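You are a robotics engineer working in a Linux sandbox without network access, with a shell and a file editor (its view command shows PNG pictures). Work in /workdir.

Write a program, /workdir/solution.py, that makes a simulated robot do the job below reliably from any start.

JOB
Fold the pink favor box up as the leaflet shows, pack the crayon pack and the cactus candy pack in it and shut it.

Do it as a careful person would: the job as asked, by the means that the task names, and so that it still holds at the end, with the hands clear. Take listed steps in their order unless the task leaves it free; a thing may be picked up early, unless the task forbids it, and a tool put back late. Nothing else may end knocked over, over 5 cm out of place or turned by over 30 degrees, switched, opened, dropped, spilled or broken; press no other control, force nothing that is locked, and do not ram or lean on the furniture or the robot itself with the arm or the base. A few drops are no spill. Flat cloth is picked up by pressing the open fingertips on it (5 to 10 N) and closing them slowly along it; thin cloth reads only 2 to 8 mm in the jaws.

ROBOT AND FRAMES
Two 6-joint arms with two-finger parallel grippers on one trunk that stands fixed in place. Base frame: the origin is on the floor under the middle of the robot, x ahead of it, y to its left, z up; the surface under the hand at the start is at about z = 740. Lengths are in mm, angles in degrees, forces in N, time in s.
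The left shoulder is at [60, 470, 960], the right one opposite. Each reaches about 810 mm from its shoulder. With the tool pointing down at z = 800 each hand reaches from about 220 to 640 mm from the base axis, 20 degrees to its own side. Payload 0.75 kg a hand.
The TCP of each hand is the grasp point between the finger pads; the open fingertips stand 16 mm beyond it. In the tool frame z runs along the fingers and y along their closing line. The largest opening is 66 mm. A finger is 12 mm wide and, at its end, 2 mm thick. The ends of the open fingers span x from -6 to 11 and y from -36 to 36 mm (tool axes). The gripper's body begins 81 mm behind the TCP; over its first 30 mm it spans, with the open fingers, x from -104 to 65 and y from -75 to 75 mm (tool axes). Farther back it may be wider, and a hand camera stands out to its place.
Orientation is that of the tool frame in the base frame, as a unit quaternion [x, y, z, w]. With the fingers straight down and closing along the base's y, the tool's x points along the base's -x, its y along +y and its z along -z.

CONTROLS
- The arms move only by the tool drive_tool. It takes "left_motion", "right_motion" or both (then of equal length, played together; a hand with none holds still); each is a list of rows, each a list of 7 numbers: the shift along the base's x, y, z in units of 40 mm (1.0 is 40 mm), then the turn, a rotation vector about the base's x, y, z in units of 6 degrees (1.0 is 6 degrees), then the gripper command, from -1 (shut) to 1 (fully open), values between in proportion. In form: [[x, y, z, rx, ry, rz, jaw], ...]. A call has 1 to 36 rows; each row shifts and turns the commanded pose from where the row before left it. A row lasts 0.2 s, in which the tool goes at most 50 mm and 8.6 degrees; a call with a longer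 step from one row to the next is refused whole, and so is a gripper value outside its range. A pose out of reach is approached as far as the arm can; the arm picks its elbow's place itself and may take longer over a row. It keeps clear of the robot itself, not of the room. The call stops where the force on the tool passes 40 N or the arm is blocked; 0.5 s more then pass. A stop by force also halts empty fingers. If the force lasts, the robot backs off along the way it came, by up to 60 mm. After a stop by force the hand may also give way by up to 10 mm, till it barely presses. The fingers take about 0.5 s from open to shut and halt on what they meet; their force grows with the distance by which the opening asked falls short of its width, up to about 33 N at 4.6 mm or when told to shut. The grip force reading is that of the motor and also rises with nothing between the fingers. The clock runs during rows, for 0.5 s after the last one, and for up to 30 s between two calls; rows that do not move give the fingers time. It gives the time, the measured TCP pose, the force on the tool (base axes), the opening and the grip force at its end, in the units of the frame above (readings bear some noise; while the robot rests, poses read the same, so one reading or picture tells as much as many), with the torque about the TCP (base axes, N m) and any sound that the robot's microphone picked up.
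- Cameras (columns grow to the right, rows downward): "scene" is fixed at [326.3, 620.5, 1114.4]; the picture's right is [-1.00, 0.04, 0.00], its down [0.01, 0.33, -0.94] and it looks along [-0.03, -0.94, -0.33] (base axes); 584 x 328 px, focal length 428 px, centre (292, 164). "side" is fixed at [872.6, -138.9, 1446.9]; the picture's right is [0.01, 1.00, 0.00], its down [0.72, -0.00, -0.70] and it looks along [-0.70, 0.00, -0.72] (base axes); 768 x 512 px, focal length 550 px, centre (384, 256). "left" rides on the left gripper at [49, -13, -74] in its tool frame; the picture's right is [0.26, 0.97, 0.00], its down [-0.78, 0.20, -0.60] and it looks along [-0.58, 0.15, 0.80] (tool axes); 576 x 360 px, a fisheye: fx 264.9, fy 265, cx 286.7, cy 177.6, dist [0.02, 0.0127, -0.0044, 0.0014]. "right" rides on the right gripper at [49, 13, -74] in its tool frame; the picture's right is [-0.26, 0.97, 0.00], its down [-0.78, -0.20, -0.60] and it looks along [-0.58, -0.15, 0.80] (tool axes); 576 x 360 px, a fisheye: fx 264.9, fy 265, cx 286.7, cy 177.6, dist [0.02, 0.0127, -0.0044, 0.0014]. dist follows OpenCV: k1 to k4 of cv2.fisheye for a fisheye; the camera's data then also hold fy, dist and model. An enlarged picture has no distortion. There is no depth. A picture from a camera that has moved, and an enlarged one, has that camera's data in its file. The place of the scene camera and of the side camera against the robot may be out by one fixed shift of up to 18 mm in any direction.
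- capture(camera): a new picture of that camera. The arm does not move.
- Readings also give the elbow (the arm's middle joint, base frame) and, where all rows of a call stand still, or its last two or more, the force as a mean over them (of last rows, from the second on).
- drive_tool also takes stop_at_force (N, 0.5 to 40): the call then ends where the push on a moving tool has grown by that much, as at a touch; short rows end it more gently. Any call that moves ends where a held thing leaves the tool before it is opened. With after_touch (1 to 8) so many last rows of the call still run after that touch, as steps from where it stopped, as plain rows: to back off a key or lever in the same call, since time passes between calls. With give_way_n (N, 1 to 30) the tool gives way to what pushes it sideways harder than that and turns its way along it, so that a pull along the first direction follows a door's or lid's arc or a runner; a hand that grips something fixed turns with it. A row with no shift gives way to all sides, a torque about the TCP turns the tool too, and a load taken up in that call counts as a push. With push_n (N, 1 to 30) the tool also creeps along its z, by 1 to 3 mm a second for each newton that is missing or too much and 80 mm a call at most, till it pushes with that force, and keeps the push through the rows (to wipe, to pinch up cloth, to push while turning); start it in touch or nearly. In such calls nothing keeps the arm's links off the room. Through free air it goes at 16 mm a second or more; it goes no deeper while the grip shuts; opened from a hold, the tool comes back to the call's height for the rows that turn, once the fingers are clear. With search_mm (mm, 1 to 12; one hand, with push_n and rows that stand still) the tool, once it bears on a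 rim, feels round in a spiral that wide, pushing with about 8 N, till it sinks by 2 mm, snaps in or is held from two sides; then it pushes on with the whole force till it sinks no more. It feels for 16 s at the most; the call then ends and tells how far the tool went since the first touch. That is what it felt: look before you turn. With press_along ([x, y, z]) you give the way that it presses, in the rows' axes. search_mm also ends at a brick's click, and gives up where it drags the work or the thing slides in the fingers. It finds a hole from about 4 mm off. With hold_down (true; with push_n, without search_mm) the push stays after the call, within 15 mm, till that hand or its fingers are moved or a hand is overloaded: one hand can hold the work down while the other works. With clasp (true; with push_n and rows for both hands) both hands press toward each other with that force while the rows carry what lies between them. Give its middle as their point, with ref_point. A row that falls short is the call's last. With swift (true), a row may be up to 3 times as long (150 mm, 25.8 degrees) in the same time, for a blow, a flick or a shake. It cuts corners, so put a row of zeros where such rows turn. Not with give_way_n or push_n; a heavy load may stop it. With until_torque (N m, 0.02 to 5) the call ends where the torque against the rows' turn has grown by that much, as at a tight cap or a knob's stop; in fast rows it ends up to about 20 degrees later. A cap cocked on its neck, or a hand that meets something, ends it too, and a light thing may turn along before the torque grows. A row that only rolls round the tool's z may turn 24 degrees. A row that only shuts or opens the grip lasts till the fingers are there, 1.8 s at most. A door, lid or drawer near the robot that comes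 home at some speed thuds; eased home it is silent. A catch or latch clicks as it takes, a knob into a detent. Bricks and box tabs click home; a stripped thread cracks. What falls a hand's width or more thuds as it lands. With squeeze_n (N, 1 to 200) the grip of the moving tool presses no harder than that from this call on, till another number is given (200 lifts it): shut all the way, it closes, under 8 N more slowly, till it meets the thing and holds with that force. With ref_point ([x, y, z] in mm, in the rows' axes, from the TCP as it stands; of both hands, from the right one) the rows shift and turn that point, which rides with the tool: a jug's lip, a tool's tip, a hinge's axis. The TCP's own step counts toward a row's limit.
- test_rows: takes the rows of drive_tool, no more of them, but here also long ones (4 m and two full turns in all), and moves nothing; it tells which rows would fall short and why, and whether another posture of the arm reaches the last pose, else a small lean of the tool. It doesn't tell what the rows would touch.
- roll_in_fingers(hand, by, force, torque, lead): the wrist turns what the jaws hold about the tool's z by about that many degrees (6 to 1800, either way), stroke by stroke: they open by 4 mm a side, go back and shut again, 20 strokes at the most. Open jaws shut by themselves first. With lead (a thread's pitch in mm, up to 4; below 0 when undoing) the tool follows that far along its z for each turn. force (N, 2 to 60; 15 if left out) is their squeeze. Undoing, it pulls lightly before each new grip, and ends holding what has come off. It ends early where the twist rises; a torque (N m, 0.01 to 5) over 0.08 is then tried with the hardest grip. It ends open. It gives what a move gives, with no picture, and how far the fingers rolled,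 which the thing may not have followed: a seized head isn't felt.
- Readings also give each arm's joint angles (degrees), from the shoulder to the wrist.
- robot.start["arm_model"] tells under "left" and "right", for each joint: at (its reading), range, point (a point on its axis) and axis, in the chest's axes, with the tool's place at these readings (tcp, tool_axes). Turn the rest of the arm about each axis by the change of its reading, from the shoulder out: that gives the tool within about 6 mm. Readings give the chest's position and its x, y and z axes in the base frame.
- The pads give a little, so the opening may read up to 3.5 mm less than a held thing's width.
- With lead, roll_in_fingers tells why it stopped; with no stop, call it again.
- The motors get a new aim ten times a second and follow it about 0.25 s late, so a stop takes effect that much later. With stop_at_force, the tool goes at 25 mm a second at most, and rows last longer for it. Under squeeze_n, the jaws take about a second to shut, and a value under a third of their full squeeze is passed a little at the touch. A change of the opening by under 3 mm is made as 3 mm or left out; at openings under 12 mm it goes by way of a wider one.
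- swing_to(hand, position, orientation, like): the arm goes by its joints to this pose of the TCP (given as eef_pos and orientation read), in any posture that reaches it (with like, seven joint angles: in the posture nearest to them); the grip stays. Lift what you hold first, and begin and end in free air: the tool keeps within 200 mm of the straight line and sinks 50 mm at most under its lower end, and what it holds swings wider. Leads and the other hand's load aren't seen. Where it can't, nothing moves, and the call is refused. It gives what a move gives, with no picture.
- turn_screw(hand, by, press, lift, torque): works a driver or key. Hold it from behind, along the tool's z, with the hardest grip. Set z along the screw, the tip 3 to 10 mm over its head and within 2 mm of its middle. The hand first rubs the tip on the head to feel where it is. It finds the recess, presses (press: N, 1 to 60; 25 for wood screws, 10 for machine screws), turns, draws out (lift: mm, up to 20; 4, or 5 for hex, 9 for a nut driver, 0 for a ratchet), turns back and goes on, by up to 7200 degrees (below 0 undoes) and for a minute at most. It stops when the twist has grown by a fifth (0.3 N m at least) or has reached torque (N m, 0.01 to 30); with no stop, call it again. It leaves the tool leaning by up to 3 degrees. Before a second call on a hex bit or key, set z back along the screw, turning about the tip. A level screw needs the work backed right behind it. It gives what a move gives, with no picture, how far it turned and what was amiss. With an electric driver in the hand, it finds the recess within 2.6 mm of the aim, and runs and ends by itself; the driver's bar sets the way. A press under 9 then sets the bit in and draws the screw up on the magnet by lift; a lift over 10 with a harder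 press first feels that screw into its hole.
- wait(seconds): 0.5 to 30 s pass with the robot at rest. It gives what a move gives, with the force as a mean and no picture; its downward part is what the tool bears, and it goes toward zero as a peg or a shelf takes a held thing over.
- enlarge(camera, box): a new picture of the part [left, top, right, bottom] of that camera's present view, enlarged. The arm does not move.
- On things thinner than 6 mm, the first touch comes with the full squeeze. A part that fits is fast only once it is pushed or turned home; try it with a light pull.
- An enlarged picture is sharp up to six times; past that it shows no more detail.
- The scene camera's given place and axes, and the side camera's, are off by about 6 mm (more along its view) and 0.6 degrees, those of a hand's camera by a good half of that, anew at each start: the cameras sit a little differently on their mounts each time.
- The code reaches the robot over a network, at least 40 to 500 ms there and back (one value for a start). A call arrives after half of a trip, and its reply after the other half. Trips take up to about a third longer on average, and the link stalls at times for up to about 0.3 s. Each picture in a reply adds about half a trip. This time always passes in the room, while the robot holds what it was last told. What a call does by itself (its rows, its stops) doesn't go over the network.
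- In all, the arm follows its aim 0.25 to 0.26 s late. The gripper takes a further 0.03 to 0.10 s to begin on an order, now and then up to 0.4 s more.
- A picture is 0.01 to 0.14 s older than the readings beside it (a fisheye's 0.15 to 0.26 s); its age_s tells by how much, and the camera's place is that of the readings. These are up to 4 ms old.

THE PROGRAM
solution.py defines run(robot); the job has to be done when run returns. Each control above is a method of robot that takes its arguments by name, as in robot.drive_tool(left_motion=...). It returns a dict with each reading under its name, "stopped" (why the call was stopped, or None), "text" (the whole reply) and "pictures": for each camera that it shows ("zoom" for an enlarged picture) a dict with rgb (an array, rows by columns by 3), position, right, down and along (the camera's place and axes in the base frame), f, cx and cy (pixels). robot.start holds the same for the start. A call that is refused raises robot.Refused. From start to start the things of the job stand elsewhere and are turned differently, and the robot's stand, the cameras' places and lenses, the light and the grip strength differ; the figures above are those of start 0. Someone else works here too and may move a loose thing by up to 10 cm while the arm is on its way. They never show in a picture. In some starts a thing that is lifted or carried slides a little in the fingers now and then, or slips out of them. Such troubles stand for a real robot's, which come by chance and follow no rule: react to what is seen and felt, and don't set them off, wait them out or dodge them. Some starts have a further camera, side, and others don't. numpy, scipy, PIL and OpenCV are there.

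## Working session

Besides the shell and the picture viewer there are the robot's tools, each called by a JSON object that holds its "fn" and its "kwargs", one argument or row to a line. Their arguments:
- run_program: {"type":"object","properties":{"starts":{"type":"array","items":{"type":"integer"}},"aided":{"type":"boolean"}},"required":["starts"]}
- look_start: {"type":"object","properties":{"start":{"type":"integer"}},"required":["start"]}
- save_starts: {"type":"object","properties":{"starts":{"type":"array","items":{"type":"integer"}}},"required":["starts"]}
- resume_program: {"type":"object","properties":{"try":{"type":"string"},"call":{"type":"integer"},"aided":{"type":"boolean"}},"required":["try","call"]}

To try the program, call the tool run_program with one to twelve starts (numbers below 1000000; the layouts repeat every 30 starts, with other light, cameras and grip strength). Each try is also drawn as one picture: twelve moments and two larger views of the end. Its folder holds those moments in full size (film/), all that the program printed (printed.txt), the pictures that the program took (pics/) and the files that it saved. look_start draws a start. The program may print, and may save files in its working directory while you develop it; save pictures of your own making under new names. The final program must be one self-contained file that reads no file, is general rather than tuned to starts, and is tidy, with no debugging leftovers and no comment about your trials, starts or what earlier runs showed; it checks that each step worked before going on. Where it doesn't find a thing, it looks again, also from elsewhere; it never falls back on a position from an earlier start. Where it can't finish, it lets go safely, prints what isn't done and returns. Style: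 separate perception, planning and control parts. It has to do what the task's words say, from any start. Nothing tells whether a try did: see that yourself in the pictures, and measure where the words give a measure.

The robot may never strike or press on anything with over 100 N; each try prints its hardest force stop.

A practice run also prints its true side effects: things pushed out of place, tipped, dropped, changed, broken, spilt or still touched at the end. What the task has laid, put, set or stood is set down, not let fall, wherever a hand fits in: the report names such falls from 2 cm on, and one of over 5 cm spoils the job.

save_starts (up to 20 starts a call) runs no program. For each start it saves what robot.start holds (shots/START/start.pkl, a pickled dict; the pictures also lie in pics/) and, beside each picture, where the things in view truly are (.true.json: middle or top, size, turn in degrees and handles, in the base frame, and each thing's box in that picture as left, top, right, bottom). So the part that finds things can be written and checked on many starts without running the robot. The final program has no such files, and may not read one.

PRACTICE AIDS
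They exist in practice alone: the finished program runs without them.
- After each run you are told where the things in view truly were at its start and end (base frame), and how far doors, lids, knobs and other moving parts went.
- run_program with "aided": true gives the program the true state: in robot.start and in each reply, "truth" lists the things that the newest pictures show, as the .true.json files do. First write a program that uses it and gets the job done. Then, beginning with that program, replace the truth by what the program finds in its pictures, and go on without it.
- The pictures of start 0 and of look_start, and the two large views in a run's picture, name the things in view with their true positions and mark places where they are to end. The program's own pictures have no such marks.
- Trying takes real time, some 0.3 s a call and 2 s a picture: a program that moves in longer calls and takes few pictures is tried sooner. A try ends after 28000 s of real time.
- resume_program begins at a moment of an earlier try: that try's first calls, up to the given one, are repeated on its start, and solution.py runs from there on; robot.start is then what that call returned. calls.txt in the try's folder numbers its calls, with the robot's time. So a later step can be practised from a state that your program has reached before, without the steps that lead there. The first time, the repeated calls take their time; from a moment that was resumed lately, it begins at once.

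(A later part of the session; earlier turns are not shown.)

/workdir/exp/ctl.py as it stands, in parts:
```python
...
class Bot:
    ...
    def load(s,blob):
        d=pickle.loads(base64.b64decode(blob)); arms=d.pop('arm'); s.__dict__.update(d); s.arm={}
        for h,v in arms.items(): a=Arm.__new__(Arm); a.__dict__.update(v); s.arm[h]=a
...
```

```bash
cd /workdir; cat exp/kin.py exp/box.py exp/ctl.py exp/com.py
```

```text
import numpy as np
from scipy.spatial.transform import Rotation as Rot
SIDE={'left':1,'right':-1}
def Rx(a): c,s=np.cos(np.radians(a)),np.sin(np.radians(a)); return np.array([[1,0,0],[0,c,-s],[0,s,c]])
def Ry(a): c,s=np.cos(np.radians(a)),np.sin(np.radians(a)); return np.array([[c,0,s],[0,1,0],[-s,0,c]])
def Rz(a): c,s=np.cos(np.radians(a)),np.sin(np.radians(a)); return np.array([[c,-s,0],[s,c,0],[0,0,1]])
UP=np.array([60,0,300.]); FORE=300.; HAND=199.7
def fk(h,q,full=False):
    s=-SIDE[h]
    p0=np.array([60,470*SIDE[h],960.])
    R1=Rz(s*q[0]); R2=R1@Ry(q[1]); pe=p0+R2@UP
    R3=R2@Ry(q[2]); pw=pe+R3[:,2]*FORE
    R4=R3@Rz(s*q[3]); R5=R4@Ry(q[4]); R6=R5@Rz(s*q[5]); p=pw+R6[:,2]*HAND
    if full:
        ax=np.array([[0,0,s],R1[:,1],R1[:,1],s*R3[:,2],R4[:,1],s*R5[:,2]]); pts=np.array([p0,p0,pe,pw,pw,pw])
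        return p,R6,ax,pts
    return p,R6
def jac(h,q):
    p,R,ax,pts=fk(h,q,True)
    return np.vstack([np.cross(ax,p-pts).T/1000,ax.T])
def ik(h,p,R,like):
    s=-SIDE[h]
    w=np.array(p)-R[:,2]*HAND-[60,470*SIDE[h],960.]
    a=np.degrees(np.arctan2(w[1],w[0])); r=np.hypot(w[0],w[1]); d=np.linalg.norm(w); L=np.linalg.norm(UP); o=np.degrees(np.arctan2(60,300))
    b=np.degrees(np.arccos(np.clip((L*L+d*d-FORE**2)/(2*L*d),-1,1)))
    e=np.degrees(np.arccos(np.clip((d*d-L*L-FORE**2)/(2*L*FORE),-1,1)))
    q1=np.degrees(np.arctan2(r,w[2]))-b-o; q2=e+o
    M=(Rz(a)@Ry(q1+q2)).T@R
    best=None
    for f in (1,-1):
        q4=f*np.degrees(np.arccos(np.clip(M[2,2],-1,1)))
        q3=np.degrees(np.arctan2(f*M[1,2],f*M[0,2])); q5=np.degrees(np.arctan2(f*M[2,1],-f*M[2,0]))
        q=np.array([s*a,q1,q2,s*q3,q4,s*q5])
        if best is None or np.abs(q-like).sum()<np.abs(best-like).sum(): best=q
    return best
def q6(r,h): return np.delete(np.array(r[h+'_joint angles']),2)
def _sym(h): return [(a,b) for a,b in h]+[(a,-b) for a,b in h[::-1]]
# panel: parent, hinge origin in the parent (along, across), heading of the panel in the parent, outline (along, across)
PANELS={'floor':(None,(0,0),0,_sym([(-56.5,88.3),(56.5,88.3)])),
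 'front':('floor',(-56.5,0),180,_sym([(0,85),(54.2,85),(54.2,10.5),(49,9.1),(45.2,5.3),(43.8,.1)])),
 'back':('floor',(56.5,0),0,_sym([(0,85),(55.1,85)])),
 'lid':('back',(55.1,0),0,_sym([(0,77.3),(109.4,77.3)])),
 'tuck':('lid',(109.4,0),0,_sym([(0,72.2),(26,72.2),(33.2,71),(40.8,65.8),(45.4,58.7),(46.9,51)]))}
for _n,_s in (('l',1),('r',-1)):
    _ear=[(0,2.5),(48.2,2.5),(52,6.5),(52,36.1),(27,50.3),(0,51.9)]
    PANELS[_n+'fe']=('front',(0,-85*_s),-90*_s,[(a,_s*b) for a,b in _ear])
    PANELS[_n+'be']=('back',(0,85*_s),90*_s,[(a,-_s*b) for a,b in _ear])
    PANELS[_n+'ow']=('floor',(0,88.3*_s),90*_s,_sym([(0,57.6),(55,57.6)]))
    PANELS[_n+'wt']=(_n+'ow',(55,0),0,_sym([(0,53.6),(6.8,53.3)]))
    PANELS[_n+'iw']=(_n+'wt',(6.8,0),0,_sym([(0,53.3),(52.4,50.7),(52.4,41),(55.4,38.5),(55.4,20.8),(52.4,17.8)]))
    PANELS[_n+'lw']=('lid',(0,76.6*_s),90*_s,[(a,-_s*b) for a,b in [(0,1.4),(8.1,3),(15.2,6.6),(23.6,13.7),(30.8,21.9),(38.2,33.2),(46,46.7),(46,85.1),(0,102)]])
def frames(ang,c=np.zeros(3),R=np.eye(3)):
    F={'floor':(c+R[:,2]*1.4,R)}
    for n,(par,o,hd,_) in PANELS.items():
        if par: p,M=F[par]; F[n]=(p+M[:,:2]@o,M@Rz(hd)@Ry(-ang.get(n,0)))
    return F
def att(s,out=0,back=0,turn=0):
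    """Hand attitude: body leaning out to its side and back to the lid; turn 0 = jaws across, fisheye in front; 90 = fisheye outside."""
    return Rot.from_rotvec([-s*out,back,0],degrees=True).as_matrix()@Rz(-s*turn)@np.diag([-1.,1,-1])
import pickle, base64, time
np.set_printoptions(precision=1, suppress=True, linewidth=200)
DOWN=np.diag([-1.,1,-1]); TIP=16.
DATA=[]
LOGF=open('log.txt','w')
def log(*a): print(*a,file=LOGF,flush=True)
def f3(v): return ','.join(f'{x:.0f}' for x in v)
def rotv(R): return Rot.from_matrix(R).as_rotvec(degrees=True)
def rotm(v): return Rot.from_rotvec(v,degrees=True).as_matrix()
def grav(h,q):
    p,R,ax,pts=fk(h,q,True); t=np.zeros(6)
    for m,c,n in [(.8,(pts[1]+pts[2]*2)/3,2),(.7,(pts[2]+pts[3])/2,3),(.8,pts[3]+R[:,2]*85,5)]:
        t[:n]+=np.einsum('ij,ij->i',ax[:n],np.cross((c-pts[:n])/1000,[0,0,-9.81*m]))
    return t
class Arm:
    def __init__(s,h,r):
        s.h=h; s.off=np.zeros(6); s.sag=np.zeros(6); s.dead=np.array([.2,1.,.45,.2,.25,.3]); s.bias=np.zeros(6)
        s.read(r); s.cp,s.cR=fk(h,s.q); s.qd=s.q.copy(); s.w=66.; s.dir=np.zeros(6)
    f=np.zeros(3); stiff=np.array([120,330,300,30,55,20.])
    def read(s,r):
        h=s.h; s.q=ik(h,r[h+'_eef_pos'],Rot.from_quat(r[h+'_orientation']).as_matrix(),q6(r,h))
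        s.F=np.array(r.get(h+'_mean force',r[h+'_contact_force'])); s.width=r[h+'_grip_width']
    def true(s,q):
        p,R=fk(s.h,q+s.off+s.sag*grav(s.h,q)); return p+TIP*R[:,2],R
    def solve(s,p,R,like):
        q=ik(s.h,p-TIP*R[:,2],R,like+s.off)-s.off; return q-s.sag*grav(s.h,q)
    def aim(s): return s.true(s.qd)
    def now(s): return s.true(s.q)
    def expand(s,keys):
        p0,R0=s.aim(); w0=s.w; segs=[]
        for k in keys:
            p=np.array(k.get('p',p0),float);R=k.get('R',R0);w=k.get('w',w0);v=k.get('v',150)
            rv=rotv(R@R0.T); n=k.get('n') or max(.02,np.linalg.norm(p-p0)/(v*.2),np.linalg.norm(rv)/6.5,abs(w-w0)/20)
            segs.append((n,p0,p-p0,R0,rv,w0,w-w0)); p0,R0,w0=p,R,w
        ends=np.cumsum([g[0] for g in segs]); T=ends[-1]
        n=int(np.ceil(T+2.6)); st=np.ones(n); st[0]=.5; st[-3:]=[.55,.27,.08]; out=[]
        for t in np.cumsum(st)/st.sum()*T:
            i=min(np.searchsorted(ends,t),len(segs)-1); n,p,dp,R,rv,w,dw=segs[i]; f=1-(ends[i]-t)/n
            out.append((p+dp*f,rotm(rv*f)@R,w+dw*f))
        return out
    x=np.r_[.15,.9,.5,.15,.2,.15, 0,-.07,0,0,0,0, np.zeros(6)]; P=np.diag(np.r_[.1,.25,.2,.1,.1,.1, 0,.04,.06,.3,.3,0, 4,4,6,.7,.7,.7]**2); tr=np.zeros(6)
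    def row(s,t):
        if t is not None:
            q=s.solve(t[0],t[1],s.qd); d=q-s.qd; s.dir=np.clip(s.dir+d/.15,-1,1); s.tr=s.tr*np.exp(-np.abs(d).max()/12); s.qd=q; s.w=t[2]
        p,R=fk(s.h,s.qd+s.x[:6]*s.dir+s.x[6:12]*grav(s.h,s.qd)+s.tr); p=p+s.x[12:15]; R=rotm(s.x[15:])@R
        a=np.round((p-s.cp)/40,2); b=np.round(rotv(R@s.cR.T)/6,2)
        s.cp=s.cp+a*40; s.cR=rotm(b*6)@s.cR
        return [float(x) for x in (*a,*b,round(float(np.clip(s.w/33-1,-1,1)),2))]
    def learn(s):
        p,R=fk(s.h,s.q); y=np.r_[s.cp-p,rotv(s.cR@R.T)]; J=jac(s.h,s.q)*np.r_[[17.45]*3,[1]*3][:,None]
        H=np.c_[J*s.dir,J*grav(s.h,s.q),np.eye(6)]; N=J@np.diag(np.array([.15,.4,.3,.6,.6,.6])**2)@J.T+np.eye(6)*.05
        G=s.P@H.T@np.linalg.inv(H@s.P@H.T+N); s.x=s.x+G@(y-H@s.x); s.P=s.P-G@H@s.P
        s.tr=np.linalg.solve(J.T@J+.01*np.eye(6),J.T@(y-H@s.x))
    def trim(s):
        e=(s.qd-s.q); flip=(np.abs(e)>[.07,.07,.1,.4,.25,.6])&(np.sign(e)!=s.dir)
        s.dir=np.where(flip,np.sign(e),s.dir); s.tr=np.where(flip,0,s.tr)
    def reset(s):
        s.cp,s.cR=fk(s.h,s.q); s.qd=s.q.copy(); s.dir=np.zeros(6); s.tr=np.zeros(6); s.x=np.r_[s.x[:12],np.zeros(6)]
        s.P=s.P.copy(); s.P[12:]=0; s.P[:,12:]=0; s.P[12:,12:]=np.diag([9,9,16,.3,.3,.3])
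class Bot:
    def __init__(s,robot):
        s.r=robot; s.last=robot.start; s.n=0
        if 'left_eef_pos' in s.last: s.arm={h:Arm(h,s.last) for h in SIDE}
    def go(s,tag='',fine=0,kw={},**keys):
        P={h:s.arm[h].expand(k) for h,k in keys.items()}; n=max(map(len,P.values()))
        for h in P: P[h]+=[None]*(n-len(P[h]))
        n=len(P[h])
        for i in range(0,n,36):
            s.last=r=s.r.drive_tool(**{h+'_motion':[s.arm[h].row(t) for t in P[h][i:i+36]] for h in P},**kw); s.n+=1
            for a in s.arm.values(): a.read(r); DATA.append((a.h,a.h in P,tag,a.q,ik(a.h,a.cp,a.cR,a.q),a.F,r[a.h+'_torque']))
            pickle.dump(DATA,open('data.pkl','wb'))
            ex={k:v for k,v in r.items() if v and not k.startswith(('left_','right_','chest','time','text','truth','stops so','stopped in')) and 'allow' not in k}
            if ex: log('  !!',tag,str(ex)[:110])
            if r['stopped'] or any('reach' in k for k in ex):
                for h in P:
                    s.arm[h].reset()
                fine=0; break
        if fine:
            for h in P: s.arm[h].learn()
            err={h:np.linalg.norm(s.arm[h].now()[0]-s.arm[h].aim()[0]) for h in P}
            if fine>0 and max(err.values())>2:
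                for h in P: s.arm[h].trim()
                return s.go(tag and tag+f' ({max(err.values()):.1f})',fine-1,**{h:[K()] for h in P})
        for h in P:
            a=s.arm[h];p,R=a.now();pd,Rd=a.aim()
            if tag: log(f'#{s.n} {tag} {h[0]}',f3(s.tobox(p)),'e',f3((p-pd)@s.bR),'F',f3(a.F@s.bR),'w',a.width)
        return r
    def tobox(s,p): return (p-s.bc)@s.bR
    def P(s,u,v,z): return s.bc+s.bR@[u,v,z]
    def cap(s,cam):
        r=s.r.capture(camera=cam); s.n+=1; s.tr=r.get('truth'); return r['pictures'][cam]
    def zoom(s,cam,P,half):
        c=s.cams[cam];d=(np.array(P)-c['position']);z=d@c['along'];u=c['cx']+c['f']*(d@c['right'])/z;v=c['cy']+c['f']*(d@c['down'])/z;k=half*c['f']/z
        r=s.r.enlarge(camera=cam,box=[int(u-k),int(v-k),int(u+k),int(v+k)]); s.n+=1; s.tr=r.get('truth'); return r['pictures']['zoom']
    def state(s,tr=None):
        T={t['name'].replace('pink favor box','').strip():t for t in (tr or s.last['truth'])}
        log('    ',f3([*T['']['centre'],T['']['yaw']+90,T['']['tilt']]) if '' in T else '',' '.join(f"{''.join(w[0] for w in n.split())}={t['now']:.0f}" for n,t in sorted(T.items()) if abs(t.get('now',0))>.6))
        return T
    def save(s,name):
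        pickle.dump({k:({h:a.__dict__ for h,a in v.items()} if k=='arm' else v) for k,v in s.__dict__.items() if k not in('r','last')},open(name+'.pkl','wb')); log('SAVED',name,'call',s.n)
    def load(s,blob):
        d=pickle.loads(base64.b64decode(blob)); arms=d.pop('arm'); s.__dict__.update(d); s.arm={}
        for h,v in arms.items(): a=Arm.__new__(Arm); a.__dict__.update(v); s.arm[h]=a
def K(p=None,R=None,w=None,v=None,n=None,f=None): return {k:x for k,x in dict(p=p,R=R,w=w,v=v,n=n,f=f).items() if x is not None}
Z=np.array([0,0,1.])
cs=lambda a:np.cos(np.radians(a)); sn=lambda a:np.sin(np.radians(a))
def rebox(b,cam=None):
    if cam: b.cap(cam)
    T=b.state(b.tr if cam else None)
    if '' in T: b.bc=np.array(T['']['centre'][:2]+[740.]);b.bR=Rz(T['']['yaw']+90)
    else: log('no box in truth')
def B(b,h,p=None,a=None,w=None,v=None,fin=0,n=None):
    """Key in the box frame, mirrored for the hand: p=(u, outward, z); fin: offset of the tool's middle from p along the jaw line."""
    s=SIDE[h]; st=b.__dict__.setdefault('mem',{}).setdefault(h,{})
    if a is not None: st['a']=a
    R=b.bR@att(s,*st['a'])
    return K(None if p is None else b.P(p[0],s*p[1],p[2])+R[:,1]*s*fin,R,w,v,n)
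def mv(b,tag,fine=0,L=None,R=None,both=None,st=False,**kw):
    ks={h:[B(b,h,*k) if isinstance(k,tuple) else k for k in x] for h,x in (('left',L or both),('right',R or both)) if x}
    r=b.go(tag,fine,kw,**ks)
    if st: b.state()
    return r
OTHER={'left':'right','right':'left'}
def one(b,h,tag,keys,fine=0,**kw): return mv(b,tag,fine,**{h[0].upper():keys},**kw)
def press(b,hs,force,tag=''):
    for i in range(4):
        ks={}
        for h in hs:
            a=b.arm[h];p=a.aim()[0];k=1.8*(430/np.hypot(p[0]-60,p[1]-470*SIDE[h]))**2.5
            have=min(max(a.now()[0][2]-p[2],0)*k*1.3,a.F[2]) if i else 0
            if have<force*.8 and np.linalg.norm(a.F)<28: ks[h]=[K(p-Z*((force-have)/k*.8+(0 if i else p[2]-742)),v=50)]
        if not ks: break
        b.go(tag,**ks)
def pry(b,h,edge,inward,r,a,fin,hold,ha,ths=(25,55),over=22):
    """edge (u,out) and inward (du,dout) mirrored for h; hold mirrored for the other hand."""
    g=OTHER[h];e=np.array(edge)-6*np.array(inward);V=b.bR@[inward[0],SIDE[h]*inward[1],0];A,G=b.arm[h],b.arm[g]
    b.go('over',1,**{h:[B(b,h,(*e,50),a,66,None,fin),B(b,h,(*e,10),fin=fin)],g:[B(b,g,(*hold,50),ha,66),B(b,g,(*hold,12))]})
    press(b,[h],8,'touch'); press(b,[g],20,'hold')
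    p=A.aim()[0];p[2]=A.now()[0][2]
    b.go('in',**{g:[K(G.aim()[0]-V*(6+over-6),v=30)],h:[K(n=3),K(p+6*V,n=1)]}); b.state(); a0=0
    for th in ths:
        b.go('lift',**{h:[K(p+6*V+r*(V*(1-cs(t))+Z*sn(t)),v=25) for t in np.arange(a0,th+1,5)]}); b.state(); a0=th
    b.go('',**{h:[K(A.aim()[0]-35*V+5*Z,v=60),K(A.aim()[0]-45*V+30*Z)],g:[K(n=1),K(G.now()[0]+30*Z)]}); rebox(b)
def straddle(b,h,th,r,out,du,v=50,w=66):
    s=SIDE[h];d=np.array([du,s*np.sqrt(1-du*du-.27),.52]);n=np.array([-sn(th),0,cs(th)]);j=n-d*(n@d);j/=np.linalg.norm(j);y=-s*j
    return K(b.P(56.5+r*cs(th),s*out,1.4+r*sn(th))+b.bR@(j*w/2-1.4*n),b.bR@np.c_[np.cross(y,-d),y,-d],w,v)
```

```bash
cd /workdir; cat exp/vis.py; cat exp/e8.py; cat exp/e9.py; cat tools/geo.py tools/mk.py tools/last.sh
```

```text
import cv2, numpy as np
from scipy.optimize import least_squares
from scipy.ndimage import map_coordinates
from scipy.spatial.transform import Rotation as Rot
HALF=[(-100.3,0),(-101.7,5.3),(-105.5,9.1),(-110.7,10.5),(-110.7,85.3),(-108.4,85.3),(-106.8,112),(-92.6,137),(-63,137),(-59,133.2),(-57.6,133.2),(-57.6,143.3),(-53.6,143.3),(-50.7,202.5),(-41,202.5),(-38.5,205.5),(-20.8,205.5),(-17.8,202.5),
      (17.8,202.5),(20.8,205.5),(38.5,205.5),(41,202.5),(50.7,202.5),(53.6,143.3),(57.6,143.3),(57.6,133.2),(59,133.2),(63,137),(92.6,137),(106.8,112),(108.4,85.3),(112,85.3),(112,78),(113,78),(114.6,84.7),(118.2,91.8),(125.3,100.2),(133.5,107.4),(144.8,114.8),(158.3,122.6),(196.7,122.6),(213.3,78),(221,78),(221,72.2),(247,72.2),(254.2,71),(261.8,65.8),(266.4,58.7),(267.9,51)]
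OUTLINE=np.array(HALF+[(u,-v) for u,v in HALF[:0:-1]])
def _sdf():
    S=4;m=np.zeros((700*S,700*S),np.uint8)
    cv2.fillPoly(m,[np.round(((OUTLINE+[270,350])*S)*16).astype(np.int32)],1,shift=4)
    return (cv2.distanceTransform(1-m,cv2.DIST_L2,5)-cv2.distanceTransform(m,cv2.DIST_L2,5))/S+.1
SDF=_sdf()
def sdf(uv): return map_coordinates(SDF,[(uv[:,1]+350)*4,(uv[:,0]+270)*4],order=1,mode='nearest')
def rays(c,px):
    x=(px[:,0]+.5-c['cx'])/c['f'];y=(px[:,1]+.5-c['cy'])/c.get('fy',c['f'])
    if c.get('model')=='fisheye':
        rd=np.hypot(x,y)+1e-9;t=rd.copy();k=c['dist']
        for _ in range(6): t=rd/(1+k[0]*t**2+k[1]*t**4+k[2]*t**6+k[3]*t**8)
        return np.c_[x/rd*np.sin(t),y/rd*np.sin(t),np.cos(t)]
    d=np.c_[x,y,np.ones_like(x)];return d/np.linalg.norm(d,axis=1)[:,None]
def pix(c,d):
    if c.get('model')=='fisheye':
        r=np.hypot(d[:,0],d[:,1])+1e-9;t=np.arctan2(r,d[:,2]);k=c['dist'];s=t*(1+k[0]*t**2+k[1]*t**4+k[2]*t**6+k[3]*t**8)/r
    else: s=1/d[:,2]
    return np.c_[c['cx']+c['f']*d[:,0]*s-.5,c['cy']+c.get('fy',c['f'])*d[:,1]*s-.5]
def camR(c):
    U,_,V=np.linalg.svd(np.array([c['right'],c['down'],c['along']]).T);return U@V
def classes(rgb):
    f=cv2.GaussianBlur(rgb.astype('f4'),(0,0),.7)+4
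    rg=np.log(f[...,0]/f[...,1]);bg=np.log(f[...,2]/f[...,1])
    pink=(rg>.1)&(bg>-.08)&(f[...,0]>75)
    teal=(rg<-.25)&(bg>-.2)&(f[...,1]>50)
    return f,pink,teal
def edge_points(rgb):
    f,pink,teal=classes(rgb);k=np.ones((7,7),'u1')
    near=cv2.dilate(cv2.erode(pink.astype('u1'),np.ones((2,2),'u1')),k)&cv2.dilate(cv2.erode(teal.astype('u1'),np.ones((2,2),'u1')),k)
    r=f[...,0];gx=cv2.Sobel(r,-1,1,0)/8;gy=cv2.Sobel(r,-1,0,1)/8;g=np.hypot(gx,gy)
    y,x=np.nonzero(near&(g>8));n=np.c_[gx[y,x],gy[y,x]]/g[y,x][:,None]
    a=map_coordinates(g,[y-n[:,1],x-n[:,0]],order=1);b=map_coordinates(g,[y+n[:,1],x+n[:,0]],order=1);m=g[y,x]
    ok=(m>=a)&(m>b)
    return (np.c_[x,y]+n*((a-b)/(2*(a+b-2*m)-1e-9))[:,None])[ok]
def run(robot):
    b=Bot(robot); b.load(BLOB)
    for i in range(2):
        mv(b,'free',-1,both=[((0,115,40),(15,0,90),66)])
        press(b,SIDE,10); z={h:b.arm[h].aim()[0][2]-740 for h in SIDE}
        b.bc=np.array([290,0,740.]);b.bR=Rz(0)
        b.go('drag',-1,**{h:[B(b,h,(0,115,z[h]),v=40),B(b,h,(0,115,40),v=80)] for h in SIDE}); rebox(b)
    b.save('placed')
    pry(b,'left',(0,202.5),(0,-1),58,(10,0,0),-33,(0,0),(20,0,90),(25,50))
    pry(b,'right',(0,202.5),(0,-1),58,(10,0,0),-33,(0,0),(20,0,90),(25,50))
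    b.zoom('side',b.P(110,-50,0),150)
    pry(b,'right',(178,122.6),(0,-1),46,(10,0,0),-33,(178,60),(35,0,90))
    mv(b,'',-1,L=[((0,135,60),(30,0,90),66)],R=[((178,150,50),(58,10,90),0)])
    b.zoom('side',b.P(90,-50,30),130)
    b.save('edges')
    mv(b,'ready',1,L=[((0,135,20),)],R=[((178,135,10),None,None,60)]);press(b,['left'],20,'hold');rebox(b)
    mv(b,'under',R=[((178,102,10),None,None,40),((170,85,35),None,None,40)],st=1)
    def arc(th,r,v): return (56.5+r*cs(th)+4*sn(th),v,1.4+r*sn(th)-4*cs(th))
    for th,r,v,a in ((30,105,68,(52,28,90)),(50,85,62,(46,38,90)),(75,72,58,(44,40,90)),(100,48,55,(36,36,80))):
        mv(b,f'arc{th}',R=[(arc(th,r,v),a,None,50)],st=1)
    b.cap('scene')
    b.bc=b.bc+[55,0,0]
    mv(b,'drag',L=[K(b.arm['left'].aim()[0]+[55,0,0],v=40)],R=[(arc(100,48,55),None,None,40)]); rebox(b)
    for th,r,v,a in ((125,46,45,(28,26,70)),(150,46,40,(22,15,70)),(170,46,40,(20,10,70)),(190,46,40,(20,10,70))):
        mv(b,f'arc{th}',R=[(arc(th,r,v),a,None,50)],st=1)
    b.cap('scene')
    mv(b,'',R=[((45,40,45),(25,35,70)),((100,50,55),(35,35,70))]);rebox(b,'side')
    b.save('back')
    for a in b.arm.values(): log(np.round(a.x,2).tolist())
def run(robot):
    b=Bot(robot); b.load(BLOB)
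    def arc(th,r,v): return (56.5+r*cs(th)+4*sn(th),v,1.4+r*sn(th)-4*cs(th))
    mv(b,'',L=[K(b.arm['left'].now()[0]+30*Z)]); rebox(b)
    mv(b,'ready',1,L=[((-52,76,30),(50,3,78),66),((-52,76,12),)],R=[((150,170,45),(50,30,90),66),((150,170,45),None,0)])
    press(b,['left'],22,'hold'); rebox(b)
    mv(b,'in',R=[(arc(26,105,110),(48,36,90)),(arc(30,100,55),(46,38,90),None,60)],st=1)
    for th,r,v,a in ((55,90,40,(46,38,90)),(75,65,15,(44,38,90)),(95,47,0,(36,36,90)),(115,47,-5,(30,30,85)),(135,47,-5,(26,22,80)),(155,47,-5,(22,15,70)),(175,47,-5,(20,10,70))):
        mv(b,f'arc{th}',R=[(arc(th,r,v),a,None,50)],st=1)
        if th in (95,135,175): b.zoom('scene',b.P(0,0,70),190)
    mv(b,'',R=[(arc(135,47,-5),(26,22,80)),(arc(95,47,0),(36,36,90)),((105,10,45),(35,35,90))]);rebox(b,'side')
    mv(b,'',L=[K(b.arm['left'].now()[0]+30*Z)]); rebox(b)
    b.save('back')
import cv2
from scipy.spatial import cKDTree
exec(open('/workdir/exp/kin.py').read()); exec(open('/workdir/exp/box.py').read())
np.set_printoptions(precision=0,suppress=True,linewidth=200)
def loft(secs,d=5):
    P=[]
    for a,b in zip(secs,secs[1:]):
        for t in np.linspace(0,1,int(abs(a[0]-b[0])/d)+2):
            z,x0,x1,y0,y1=np.array(a)*(1-t)+np.array(b)*t
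            xs=np.linspace(x0,x1,int(abs(x1-x0)/d)+2);ys=np.linspace(y0,y1,int(abs(y1-y0)/d)+2)
            P+=[(x,y,z) for i,x in enumerate(xs) for j,y in enumerate(ys) if t in(0,1) or i in(0,len(xs)-1) or j in(0,len(ys)-1)]
    return np.array(P)
FING=loft([(0,-2,8,0,2),(-58,-24,24,8,25),(-68,-27,27,10,26),(-73,-19,19,10,26),(-87,-19,19,8,26)],4)
BODY={'rail':loft([(-87,-22,19,-75,75),(-105,-22,19,-75,75),(-110,-35,29,-75,75),(-115,-35,29,-75,75)],6),
 'd405':loft([(-106,-104,-100,-26,26),(-130,-117,-62,-26,26),(-150,-78,-40,-26,26)],6),
 'wrist':loft([(-100,-40,-20,-15,15),(-116,-40,18,-36,36),(-165,-40,12,-38,38),(-245,-37,15,-38,38)],8)}
EYE=loft([(-88,50,56,-11,11),(-100,30,64,-11,11),(-110,48,54,-11,11)])
def hand(s,p,R,w):
    f=np.vstack([(FING+[0,w/2,0])*[1,k,1] for k in(1,-1)])
    return {n:q@R.T+p for n,q in dict(BODY,eye=EYE+[0,-13*s,0],fing=f[f[:,2]<-14],tip=f[f[:,2]>=-14]).items()}
def pdist(n,fr,P):
    q=(P-fr[0])@fr[1];O=np.array(PANELS[n][3],float);A=O;B=np.roll(O,-1,0);d=B-A
    r=q[:,None,:2]-A;t=np.clip((r*d).sum(2)/((d*d).sum(1)+1e-9),0,1);e=np.linalg.norm(r-t[...,None]*d,axis=2).min(1)
    ins=(((A[:,1]>q[:,1:2])!=(B[:,1]>q[:,1:2]))&(r[...,0]<d[:,0]*r[...,1]/(d[:,1]+1e-12))).sum(1)%2==1
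    return np.hypot(np.where(ins,0,e),q[:,2]).min()-1.4
def check(ang,L=None,R=None,x0=345,lim=14,show=True,y0=0):
    F=frames(ang);H={};out=[];js=''
    for h,k in(('left',L),('right',R)):
        if k is None: continue
        s=SIDE[h];p=np.array(k[0],float);H[h]=hand(s,p,k[1],k[2])
        t=p+[x0,y0,740]-16*k[1][:,2];q=ik(h,t,k[1],np.array([58,30,90,0,60,0]));rr=np.linalg.norm(t-HAND*k[1][:,2]-[60,470*s,960])
        js+=f' {h[0]}:reach{rr:.0f} q{q[3:]}'; out.append((596-rr,h[0]+'.reach'))
        for n,P in H[h].items():
            if n=='tip': continue
            if n!='fing': out.append((P[:,2].min(),f'{h[0]}.{n}/table'))
            out.append((np.maximum(P[:,0]+x0-150,P[:,2]-93).min(),f'{h[0]}.{n}/plate'))
            for m in F:
                if F[m][0][2]>2 or abs(F[m][1][2,2])<.999: out.append((pdist(m,F[m],P)+(8 if n=='fing' else 0),f'{h[0]}.{n}/{m}'))
    if len(H)==2:
        for n,P in H['left'].items():
            T=cKDTree(P)
            for m,Q in H['right'].items(): out.append((T.query(Q,distance_upper_bound=60)[0].min()-3,f'l.{n}/r.{m}'))
    out.sort()
    if show: print(' '.join(f'{n}={d-(8 if ".fing/" in n and n.count(".")==1 and "plate" not in n else 0):.0f}' for d,n in out[:6] if d<lim),'|',js)
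    return out
import sys,base64
src=''.join(open(f'/workdir/exp/{n}.py').read()+'\n' for n in ('kin','vis','box','ctl',*sys.argv[1].split(',')))
blob=base64.b64encode(open(sys.argv[2],'rb').read()) if len(sys.argv)>2 else None
open('/workdir/solution.py','w').write(src+f'\nBLOB={blob!r}\n')
compile(src,'s','exec')
cd /workdir; date +%T; d=$(ls -d runs/*|tail -1); cat $d/log.txt; tail -5 $d/printed.txt
f=$(ls $d/pics/*.png | tail -${1:-6}); python3 tools/mont.py tmp/m.png ${2:-3} ${3:-500} $f
```

```bash
cd /workdir; ls start0 start0/pics pics runs/019_start19 runs/019_start19/pics | head -100; cat shots/0/pics/*side*.true.json | python3 -c "
import sys,json
d=json.load(sys.stdin)
for t in (d if isinstance(d,list) else d.get('things',d)): print(t)
"; cat tools/tr.py tools/mont.py; cat tmp/cal2.py
```

```text
pics:

runs/019_start19:
back.pkl
calls.txt
data.pkl
film
film.png
log.txt
pics
printed.txt
solution.py

runs/019_start19/pics:
093_zoom.json
093_zoom.png
105_zoom.json
105_zoom.png
108_zoom.json
108_zoom.png
112_zoom.json
112_zoom.png
114_side.json
114_side.png

start0:
pics

start0/pics:
000_left.json
000_left.png
000_right.json
000_right.png
000_scene.json
000_scene.png
000_side.json
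000_side.png
{'name': 'pink favor box', 'centre': [247.0, -71.0, 741.0], 'size': [176.0, 113.0, 3.0], 'yaw': -92.0, 'tilt': 0, 'foot_top_z': [740.0, 743.0], 'box': [376, 250, 484, 302]}
{'name': 'crayon pack', 'centre': [419.0, 97.0, 749.0], 'size': [92.0, 46.0, 18.0], 'yaw': 40.0, 'tilt': 0, 'foot_top_z': [740.0, 758.0], 'box': [515, 326, 586, 389]}
{'name': 'pink favor box inside', 'top': [251.0, -72.0, 743.0], 'size': [132.0, 86.0], 'yaw': -92.0}
{'name': 'cactus candy pack', 'centre': [391.0, -376.0, 750.0], 'size': [80.0, 50.0, 20.0], 'yaw': -105.0, 'tilt': 0, 'foot_top_z': [740.0, 760.0], 'box': [203, 321, 267, 366]}
{'name': 'pink favor box left back ear', 'centre': [333.0, 36.0, 741.0], 'handles': [[330.0, 55.0, 741.0]], 'moves': 'turns', 'axis': [1.0, -0.03, 0.0], 'pivot': [334.0, 11.0, 741.0], 'now': 0.0, 'shut_open': [90.0, 0.0], 'box': [482, 302, 517, 328]}
{'name': 'pink favor box left lid wing', 'centre': [417.0, 20.0, 741.0], 'handles': [[430.0, 38.0, 741.0]], 'moves': 'turns', 'axis': [1.0, -0.03, 0.0], 'pivot': [414.0, 0.0, 741.0], 'now': 0.0, 'shut_open': [90.0, 0.0], 'box': [480, 329, 517, 386]}
{'name': 'pink favor box back wall', 'centre': [331.0, -74.0, 741.0], 'moves': 'turns', 'axis': [-0.03, -1.0, 0.0], 'pivot': [303.0, -73.0, 741.0], 'now': -0.0, 'shut_open': [90.0, 0.0], 'box': [377, 299, 486, 329]}
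{'name': 'pink favor box lid', 'centre': [413.0, -77.0, 741.0], 'moves': 'turns', 'axis': [-0.03, -1.0, 0.0], 'pivot': [358.0, -75.0, 741.0], 'now': -0.0, 'shut_open': [90.0, 0.0], 'box': [379, 326, 488, 391]}
{'name': 'pink favor box left outer wall', 'centre': [250.0, 45.0, 741.0], 'moves': 'turns', 'axis': [1.0, -0.03, 0.0], 'pivot': [249.0, 17.0, 741.0], 'now': -0.0, 'shut_open': [90.0, 0.0], 'box': [477, 251, 518, 303]}
{'name': 'pink favor box left wall top', 'centre': [251.0, 75.0, 741.0], 'moves': 'turns', 'axis': [1.0, -0.03, 0.0], 'pivot': [251.0, 72.0, 741.0], 'now': 0.0, 'shut_open': [90.0, 0.0], 'box': [509, 253, 521, 301]}
{'name': 'pink favor box left inner wall', 'centre': [252.0, 106.0, 741.0], 'handles': [[253.0, 125.0, 741.0]], 'moves': 'turns', 'axis': [1.0, -0.03, 0.0], 'pivot': [252.0, 79.0, 741.0], 'now': 0.0, 'shut_open': [90.0, 0.0], 'box': [512, 254, 554, 301]}
{'name': 'pink favor box tuck flap', 'centre': [492.0, -79.0, 741.0], 'handles': [[508.0, -80.0, 741.0]], 'moves': 'turns', 'axis': [-0.03, -1.0, 0.0], 'pivot': [468.0, -79.0, 741.0], 'now': -0.0, 'shut_open': [90.0, 0.0], 'box': [383, 388, 486, 422]}
{'name': 'pink favor box right lid wing', 'centre': [411.0, -174.0, 741.0], 'handles': [[422.0, -192.0, 741.0]], 'moves': 'turns', 'axis': [-1.0, 0.03, 0.0], 'pivot': [409.0, -154.0, 741.0], 'now': 0.0, 'shut_open': [90.0, 0.0], 'box': [350, 328, 382, 384]}
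{'name': 'pink favor box right back ear', 'centre': [326.0, -184.0, 741.0], 'handles': [[321.0, -203.0, 741.0]], 'moves': 'turns', 'axis': [-1.0, 0.03, 0.0], 'pivot': [329.0, -159.0, 741.0], 'now': 0.0, 'shut_open': [90.0, 0.0], 'box': [345, 300, 378, 326]}
{'name': 'pink favor box left front ear', 'centre': [168.0, 41.0, 741.0], 'handles': [[172.0, 61.0, 741.0]], 'moves': 'turns', 'axis': [1.0, -0.03, 0.0], 'pivot': [165.0, 16.0, 741.0], 'now': -0.0, 'shut_open': [90.0, 0.0], 'box': [473, 234, 504, 252]}
{'name': 'pink favor box front wall', 'centre': [163.0, -69.0, 741.0], 'moves': 'turns', 'axis': [0.03, 1.0, 0.0], 'pivot': [190.0, -70.0, 741.0], 'now': 0.0, 'shut_open': [90.0, 0.0], 'box': [380, 234, 476, 252]}
import json,pickle,glob
def truth(s):
    T={}
    for f in glob.glob(f'/workdir/shots/{s}/pics/*.true.json'):
        d=json.load(open(f))
        for t in d['things']: T[t['name']]=t
    return T
def start(s): return pickle.load(open(f'/workdir/shots/{s}/start.pkl','rb'))
import sys
from PIL import Image, ImageDraw
def mont(files, out, cols=3, w=None, labels=True):
    ims=[Image.open(f).convert('RGB') for f in files]
    if w: ims=[i.resize((w,int(i.height*w/i.width)),Image.LANCZOS) for i in ims]
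    W=max(i.width for i in ims);H=max(i.height for i in ims)
    rows=(len(ims)+cols-1)//cols
    m=Image.new('RGB',(W*cols,H*rows))
    d=ImageDraw.Draw(m)
    for k,i in enumerate(ims):
        m.paste(i,((k%cols)*W,(k//cols)*H))
        if labels: d.text(((k%cols)*W+2,(k//cols)*H+2),'/'.join(files[k].split('/')[-3:]),fill=(255,255,0))
    m.save(out)
if __name__=='__main__':
    out=sys.argv[1];cols=int(sys.argv[2]);w=int(sys.argv[3])
    mont(sys.argv[4:],out,cols,w or None)
import sys,pickle; sys.path.insert(0,'exp')
from kin import *; from vis import *
np.set_printoptions(precision=2, suppress=True, linewidth=200)
res=pickle.load(open('tmp/cal.pkl','rb'))
def grav(h,q):
    p,R,ax,pts=fk(h,q,True)
    ms=[(.8,(pts[1]+pts[2]*2)/3,2),(.7,(pts[2]+pts[3])/2,3),(.8,pts[3]+R[:,2]*85,5)]
    t=np.zeros(6)
    for m,c,n in ms: t[:n]+=np.einsum('ij,ij->i',ax[:n],np.cross((c-pts[:n])/1000,[0,0,-9.81*m]))
    return t
for h in ('left','right'):
    D=[]
    for hh,q,x,sd,m,r in res:
        if hh!=h or m>.5 or sd[:3].max()>.6: continue
        p=np.array(r[h+'_eef_pos']);R=Rot.from_quat(r[h+'_orientation']).as_matrix()
        D.append((ik(h,p,R,q),p+x[:3],Rot.from_rotvec(x[3:],degrees=True).as_matrix()@R))
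    def f(z,show=False):
        o=[]
        for q,p,R in D:
            g=grav(h,q);qq=q+z[:6]+np.r_[0,z[6:10],0]*g+np.r_[0,0,0,z[16:18],0]*np.tanh(g/.05)
            pp,RR=fk(h,qq);pp=pp+RR@z[10:13];RR=RR@Rot.from_rotvec(z[13:16],degrees=True).as_matrix()
            o.append(np.r_[p-pp,4*Rot.from_matrix(R@RR.T).as_rotvec(degrees=True)])
            if show: print(np.round(q),np.degrees(np.linalg.solve(jac(h,q),o[-1]/np.r_[[1000]*3,[4*57.3]*3])),o[-1][:3])
        return np.array(o)
    s=least_squares(lambda z:np.r_[f(z).ravel(),z/np.r_[[3]*6,[3]*4,[3]*3,[.4]*3,1,1]],np.zeros(18))
    print(h,len(D),s.x,f(s.x).std(0))
    if h=='right': f(s.x,True)
```

View /workdir/start0/pics/000_side.png

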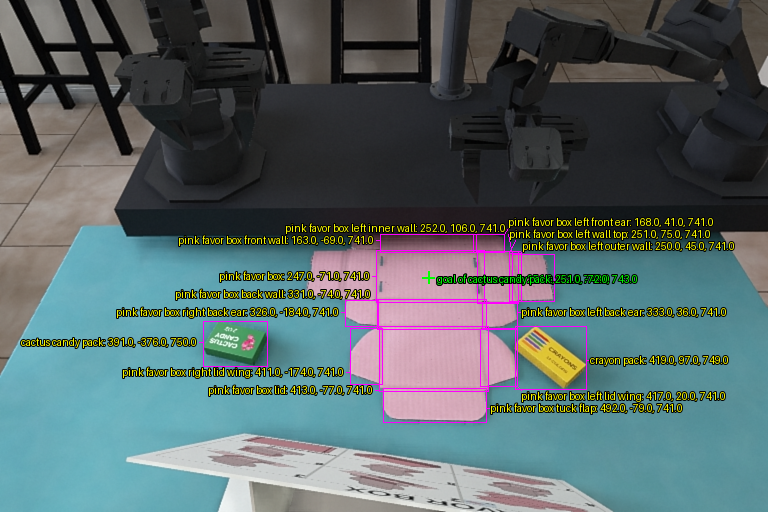

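View /workdir/start0/pics/000_scene.png

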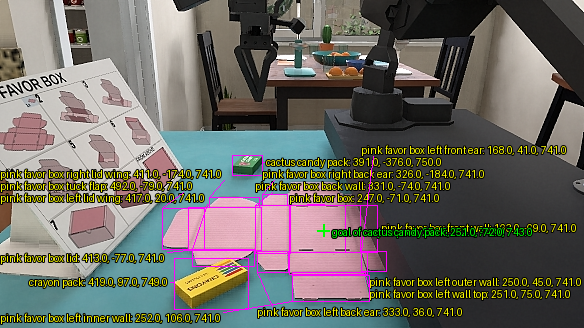

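```bash
cd /workdir; ls runs/002_start0/pics runs/003_start0/pics runs/004_start19/pics | head -80; sed -n '/^def run/,$p' runs/018_start19/solution.py | cut -c1-220 | head -40; cat runs/018_start19/log.txt
```

```text
runs/002_start0/pics:
000_left.json
000_left.png
000_right.json
000_right.png
000_scene.json
000_scene.png
000_side.json
000_side.png
001_zoom.json
001_zoom.png
002_zoom.json
002_zoom.png
003_zoom.json
003_zoom.png
004_zoom.json
004_zoom.png
005_zoom.json
005_zoom.png
006_zoom.json
006_zoom.png
007_zoom.json
007_zoom.png
008_zoom.json
008_zoom.png
009_zoom.json
009_zoom.png

runs/003_start0/pics:
000_left.json
000_left.png
000_right.json
000_right.png
000_scene.json
000_scene.png
000_side.json
000_side.png
002_zoom.json
002_zoom.png
003_left.json
003_left.png
006_zoom.json
006_zoom.png
007_zoom.json
007_zoom.png
009_zoom.json
009_zoom.png
010_zoom.json
010_zoom.png
011_left.json
011_left.png
014_zoom.json
014_zoom.png

runs/004_start19/pics:
000_left.json
000_left.png
000_right.json
000_right.png
000_scene.json
000_scene.png
000_side.json
000_side.png
001_zoom.json
001_zoom.png
002_zoom.json
002_zoom.png
003_zoom.json
003_zoom.png
004_zoom.json
004_zoom.png
005_zoom.json
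005_zoom.png
006_zoom.json
006_zoom.png
007_zoom.json
007_zoom.png
008_zoom.json
008_zoom.png
012_left.json
def run(robot):
    b=Bot(robot); b.load(BLOB)
    mv(b,'ready',2,L=[((-20,20,60),(25,0,90),40),((-20,20,12),)],R=[((172,140,40),(56,0,0),66,None,-33),((172,132,5),None,None,60,-33)]);press(b,['left'],20,'hold');rebox(b)
    b.zoom('side',b.P(172,-122,5),30)
    mv(b,'under',R=[((172,90,5),None,None,40,-33)],st=1)
    mv(b,'under',R=[((170,62,10),None,None,40,-33)],st=1)
    for th,r,v,du in ((20,108,60,.15),(45,95,58,.35),(70,75,55,.4),(85,55,50,.4),(100,47,50,.4)):
        b.go(f'arc{th}',right=[straddle(b,'right',th,r,v,du)]); b.state()
        if th in (45,100): b.zoom('scene',b.P(60,0,80),190)
    b.save('up')
    b.go('rel',right=[straddle(b,'right',70,50,55,.4),straddle(b,'right',40,60,60,.4)]); b.state()
    b.go('out',right=[straddle(b,'right',42,70,150,.4)]); b.state()
    mv(b,'drag',L=[K(b.arm['left'].aim()[0]+[30,0,0],v=40)])
    mv(b,'',-1,L=[K(b.arm['left'].now()[0]+30*Z)]); rebox(b)
    mv(b,'',-1,L=[((0,140,30),(30,0,90),66),((0,140,15),)]); press(b,['left'],22,'hold'); rebox(b)
    b.zoom('scene',b.P(60,0,80),190)
    b.save('half')
    mv(b,'',L=[K(b.arm['left'].now()[0]+30*Z)],st=1)


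BLOB=b'gASVXjEAAAAAAAB9lCiMAW6USy+MA2FybZR9lCiMBGxlZnSUfZQojAFolGgEjANvZmaUjBZudW1weS5fY29yZS5tdWx0aWFycmF5lIwMX3JlY29uc3RydWN0lJOUjAVudW1weZSMB25kYXJyYXmUk5RLAIWUQwFilIeUUpQoSwFLBoWUaAuMBWR0eXBllJOUjAJmOJSJiIeUUpQoSwOMA
#50 ready (2.7) (4.5) l -20,20,11 e -0,-0,-1 F -3,2,3 w 40.0
#50 ready (2.7) (4.5) r 171,-113,31 e -1,0,-1 F 2,2,2 w 65.5
#51 hold l -16,16,2 e 4,-4,14 F -6,11,19 w 40.0
     310,-17,741,1,0 liw=13 lwt=2 rlw=15
#53 under r 170,-75,28 e -2,-3,-4 F -9,-6,5 w 65.8
     311,-17,741,1,0 liw=13 lwt=2 rlw=22
#54 under r 170,-48,33 e -0,-4,-5 F -9,-9,5 w 65.8
     312,-17,742,2,0 bw=6 liw=13 lwt=2 l=2 rlw=30
#55 arc20 r 142,-49,54 e -1,-3,-9 F -4,-2,-8 w 66.1
     313,-17,742,2,0 bw=15 liw=13 lwt=2 l=7 rlw=23
#56 arc45 r 102,-59,83 e 2,-4,-6 F -1,-2,-8 w 66.1
     313,-17,742,2,0 bw=40 liw=13 lwt=2 l=8 rlw=17
#58 arc70 r 61,-62,88 e 7,-2,1 F 14,4,-6 w 66.1
     312,-18,741,2,0 bw=65 lwt=2 l=5 rlw=17
#59 arc85 r 41,-60,69 e 8,-1,4 F 5,-2,4 w 66.1
     312,-18,741,2,0 bw=78 lwt=2 l=3 riw=19 rlw=17
#60 arc100 r 30,-64,54 e 10,0,3 F 7,0,4 w 66.1
     312,-18,741,1,0 bw=88 lwt=2 l=-3 riw=19 rlw=17
SAVED up call 61
#62 rel r 79,-58,60 e -1,-1,-2 F -11,-7,4 w 65.5
     314,-17,741,3,0 bw=49 lwt=2 rlw=29
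#63 out r 86,-146,70 e 1,1,0 F 10,4,-6 w 65.5
     314,-17,741,3,0 bw=40 liw=13 lwt=2 riw=19 rlw=16
#64 drag l 4,15,1 e -5,-9,13 F -10,8,15 w 40.3
     332,-19,741,3,0 bw=38 liw=13 lwt=2 riw=19 rlw=16
#67 hold l 3,136,4 e 3,-4,12 F -8,11,23 w 65.2
     336,-21,742,3,0 bw=38 liw=11 riw=19 rlw=16
SAVED half call 68
     336,-20,742,3,0 bw=38 liw=11 riw=19 rlw=16
```

```bash
cd /workdir; python3 tools/mont.py tmp/m.png 3 520 runs/002_start0/pics/00[1-9]_zoom.png
```

```text
(no output)
```

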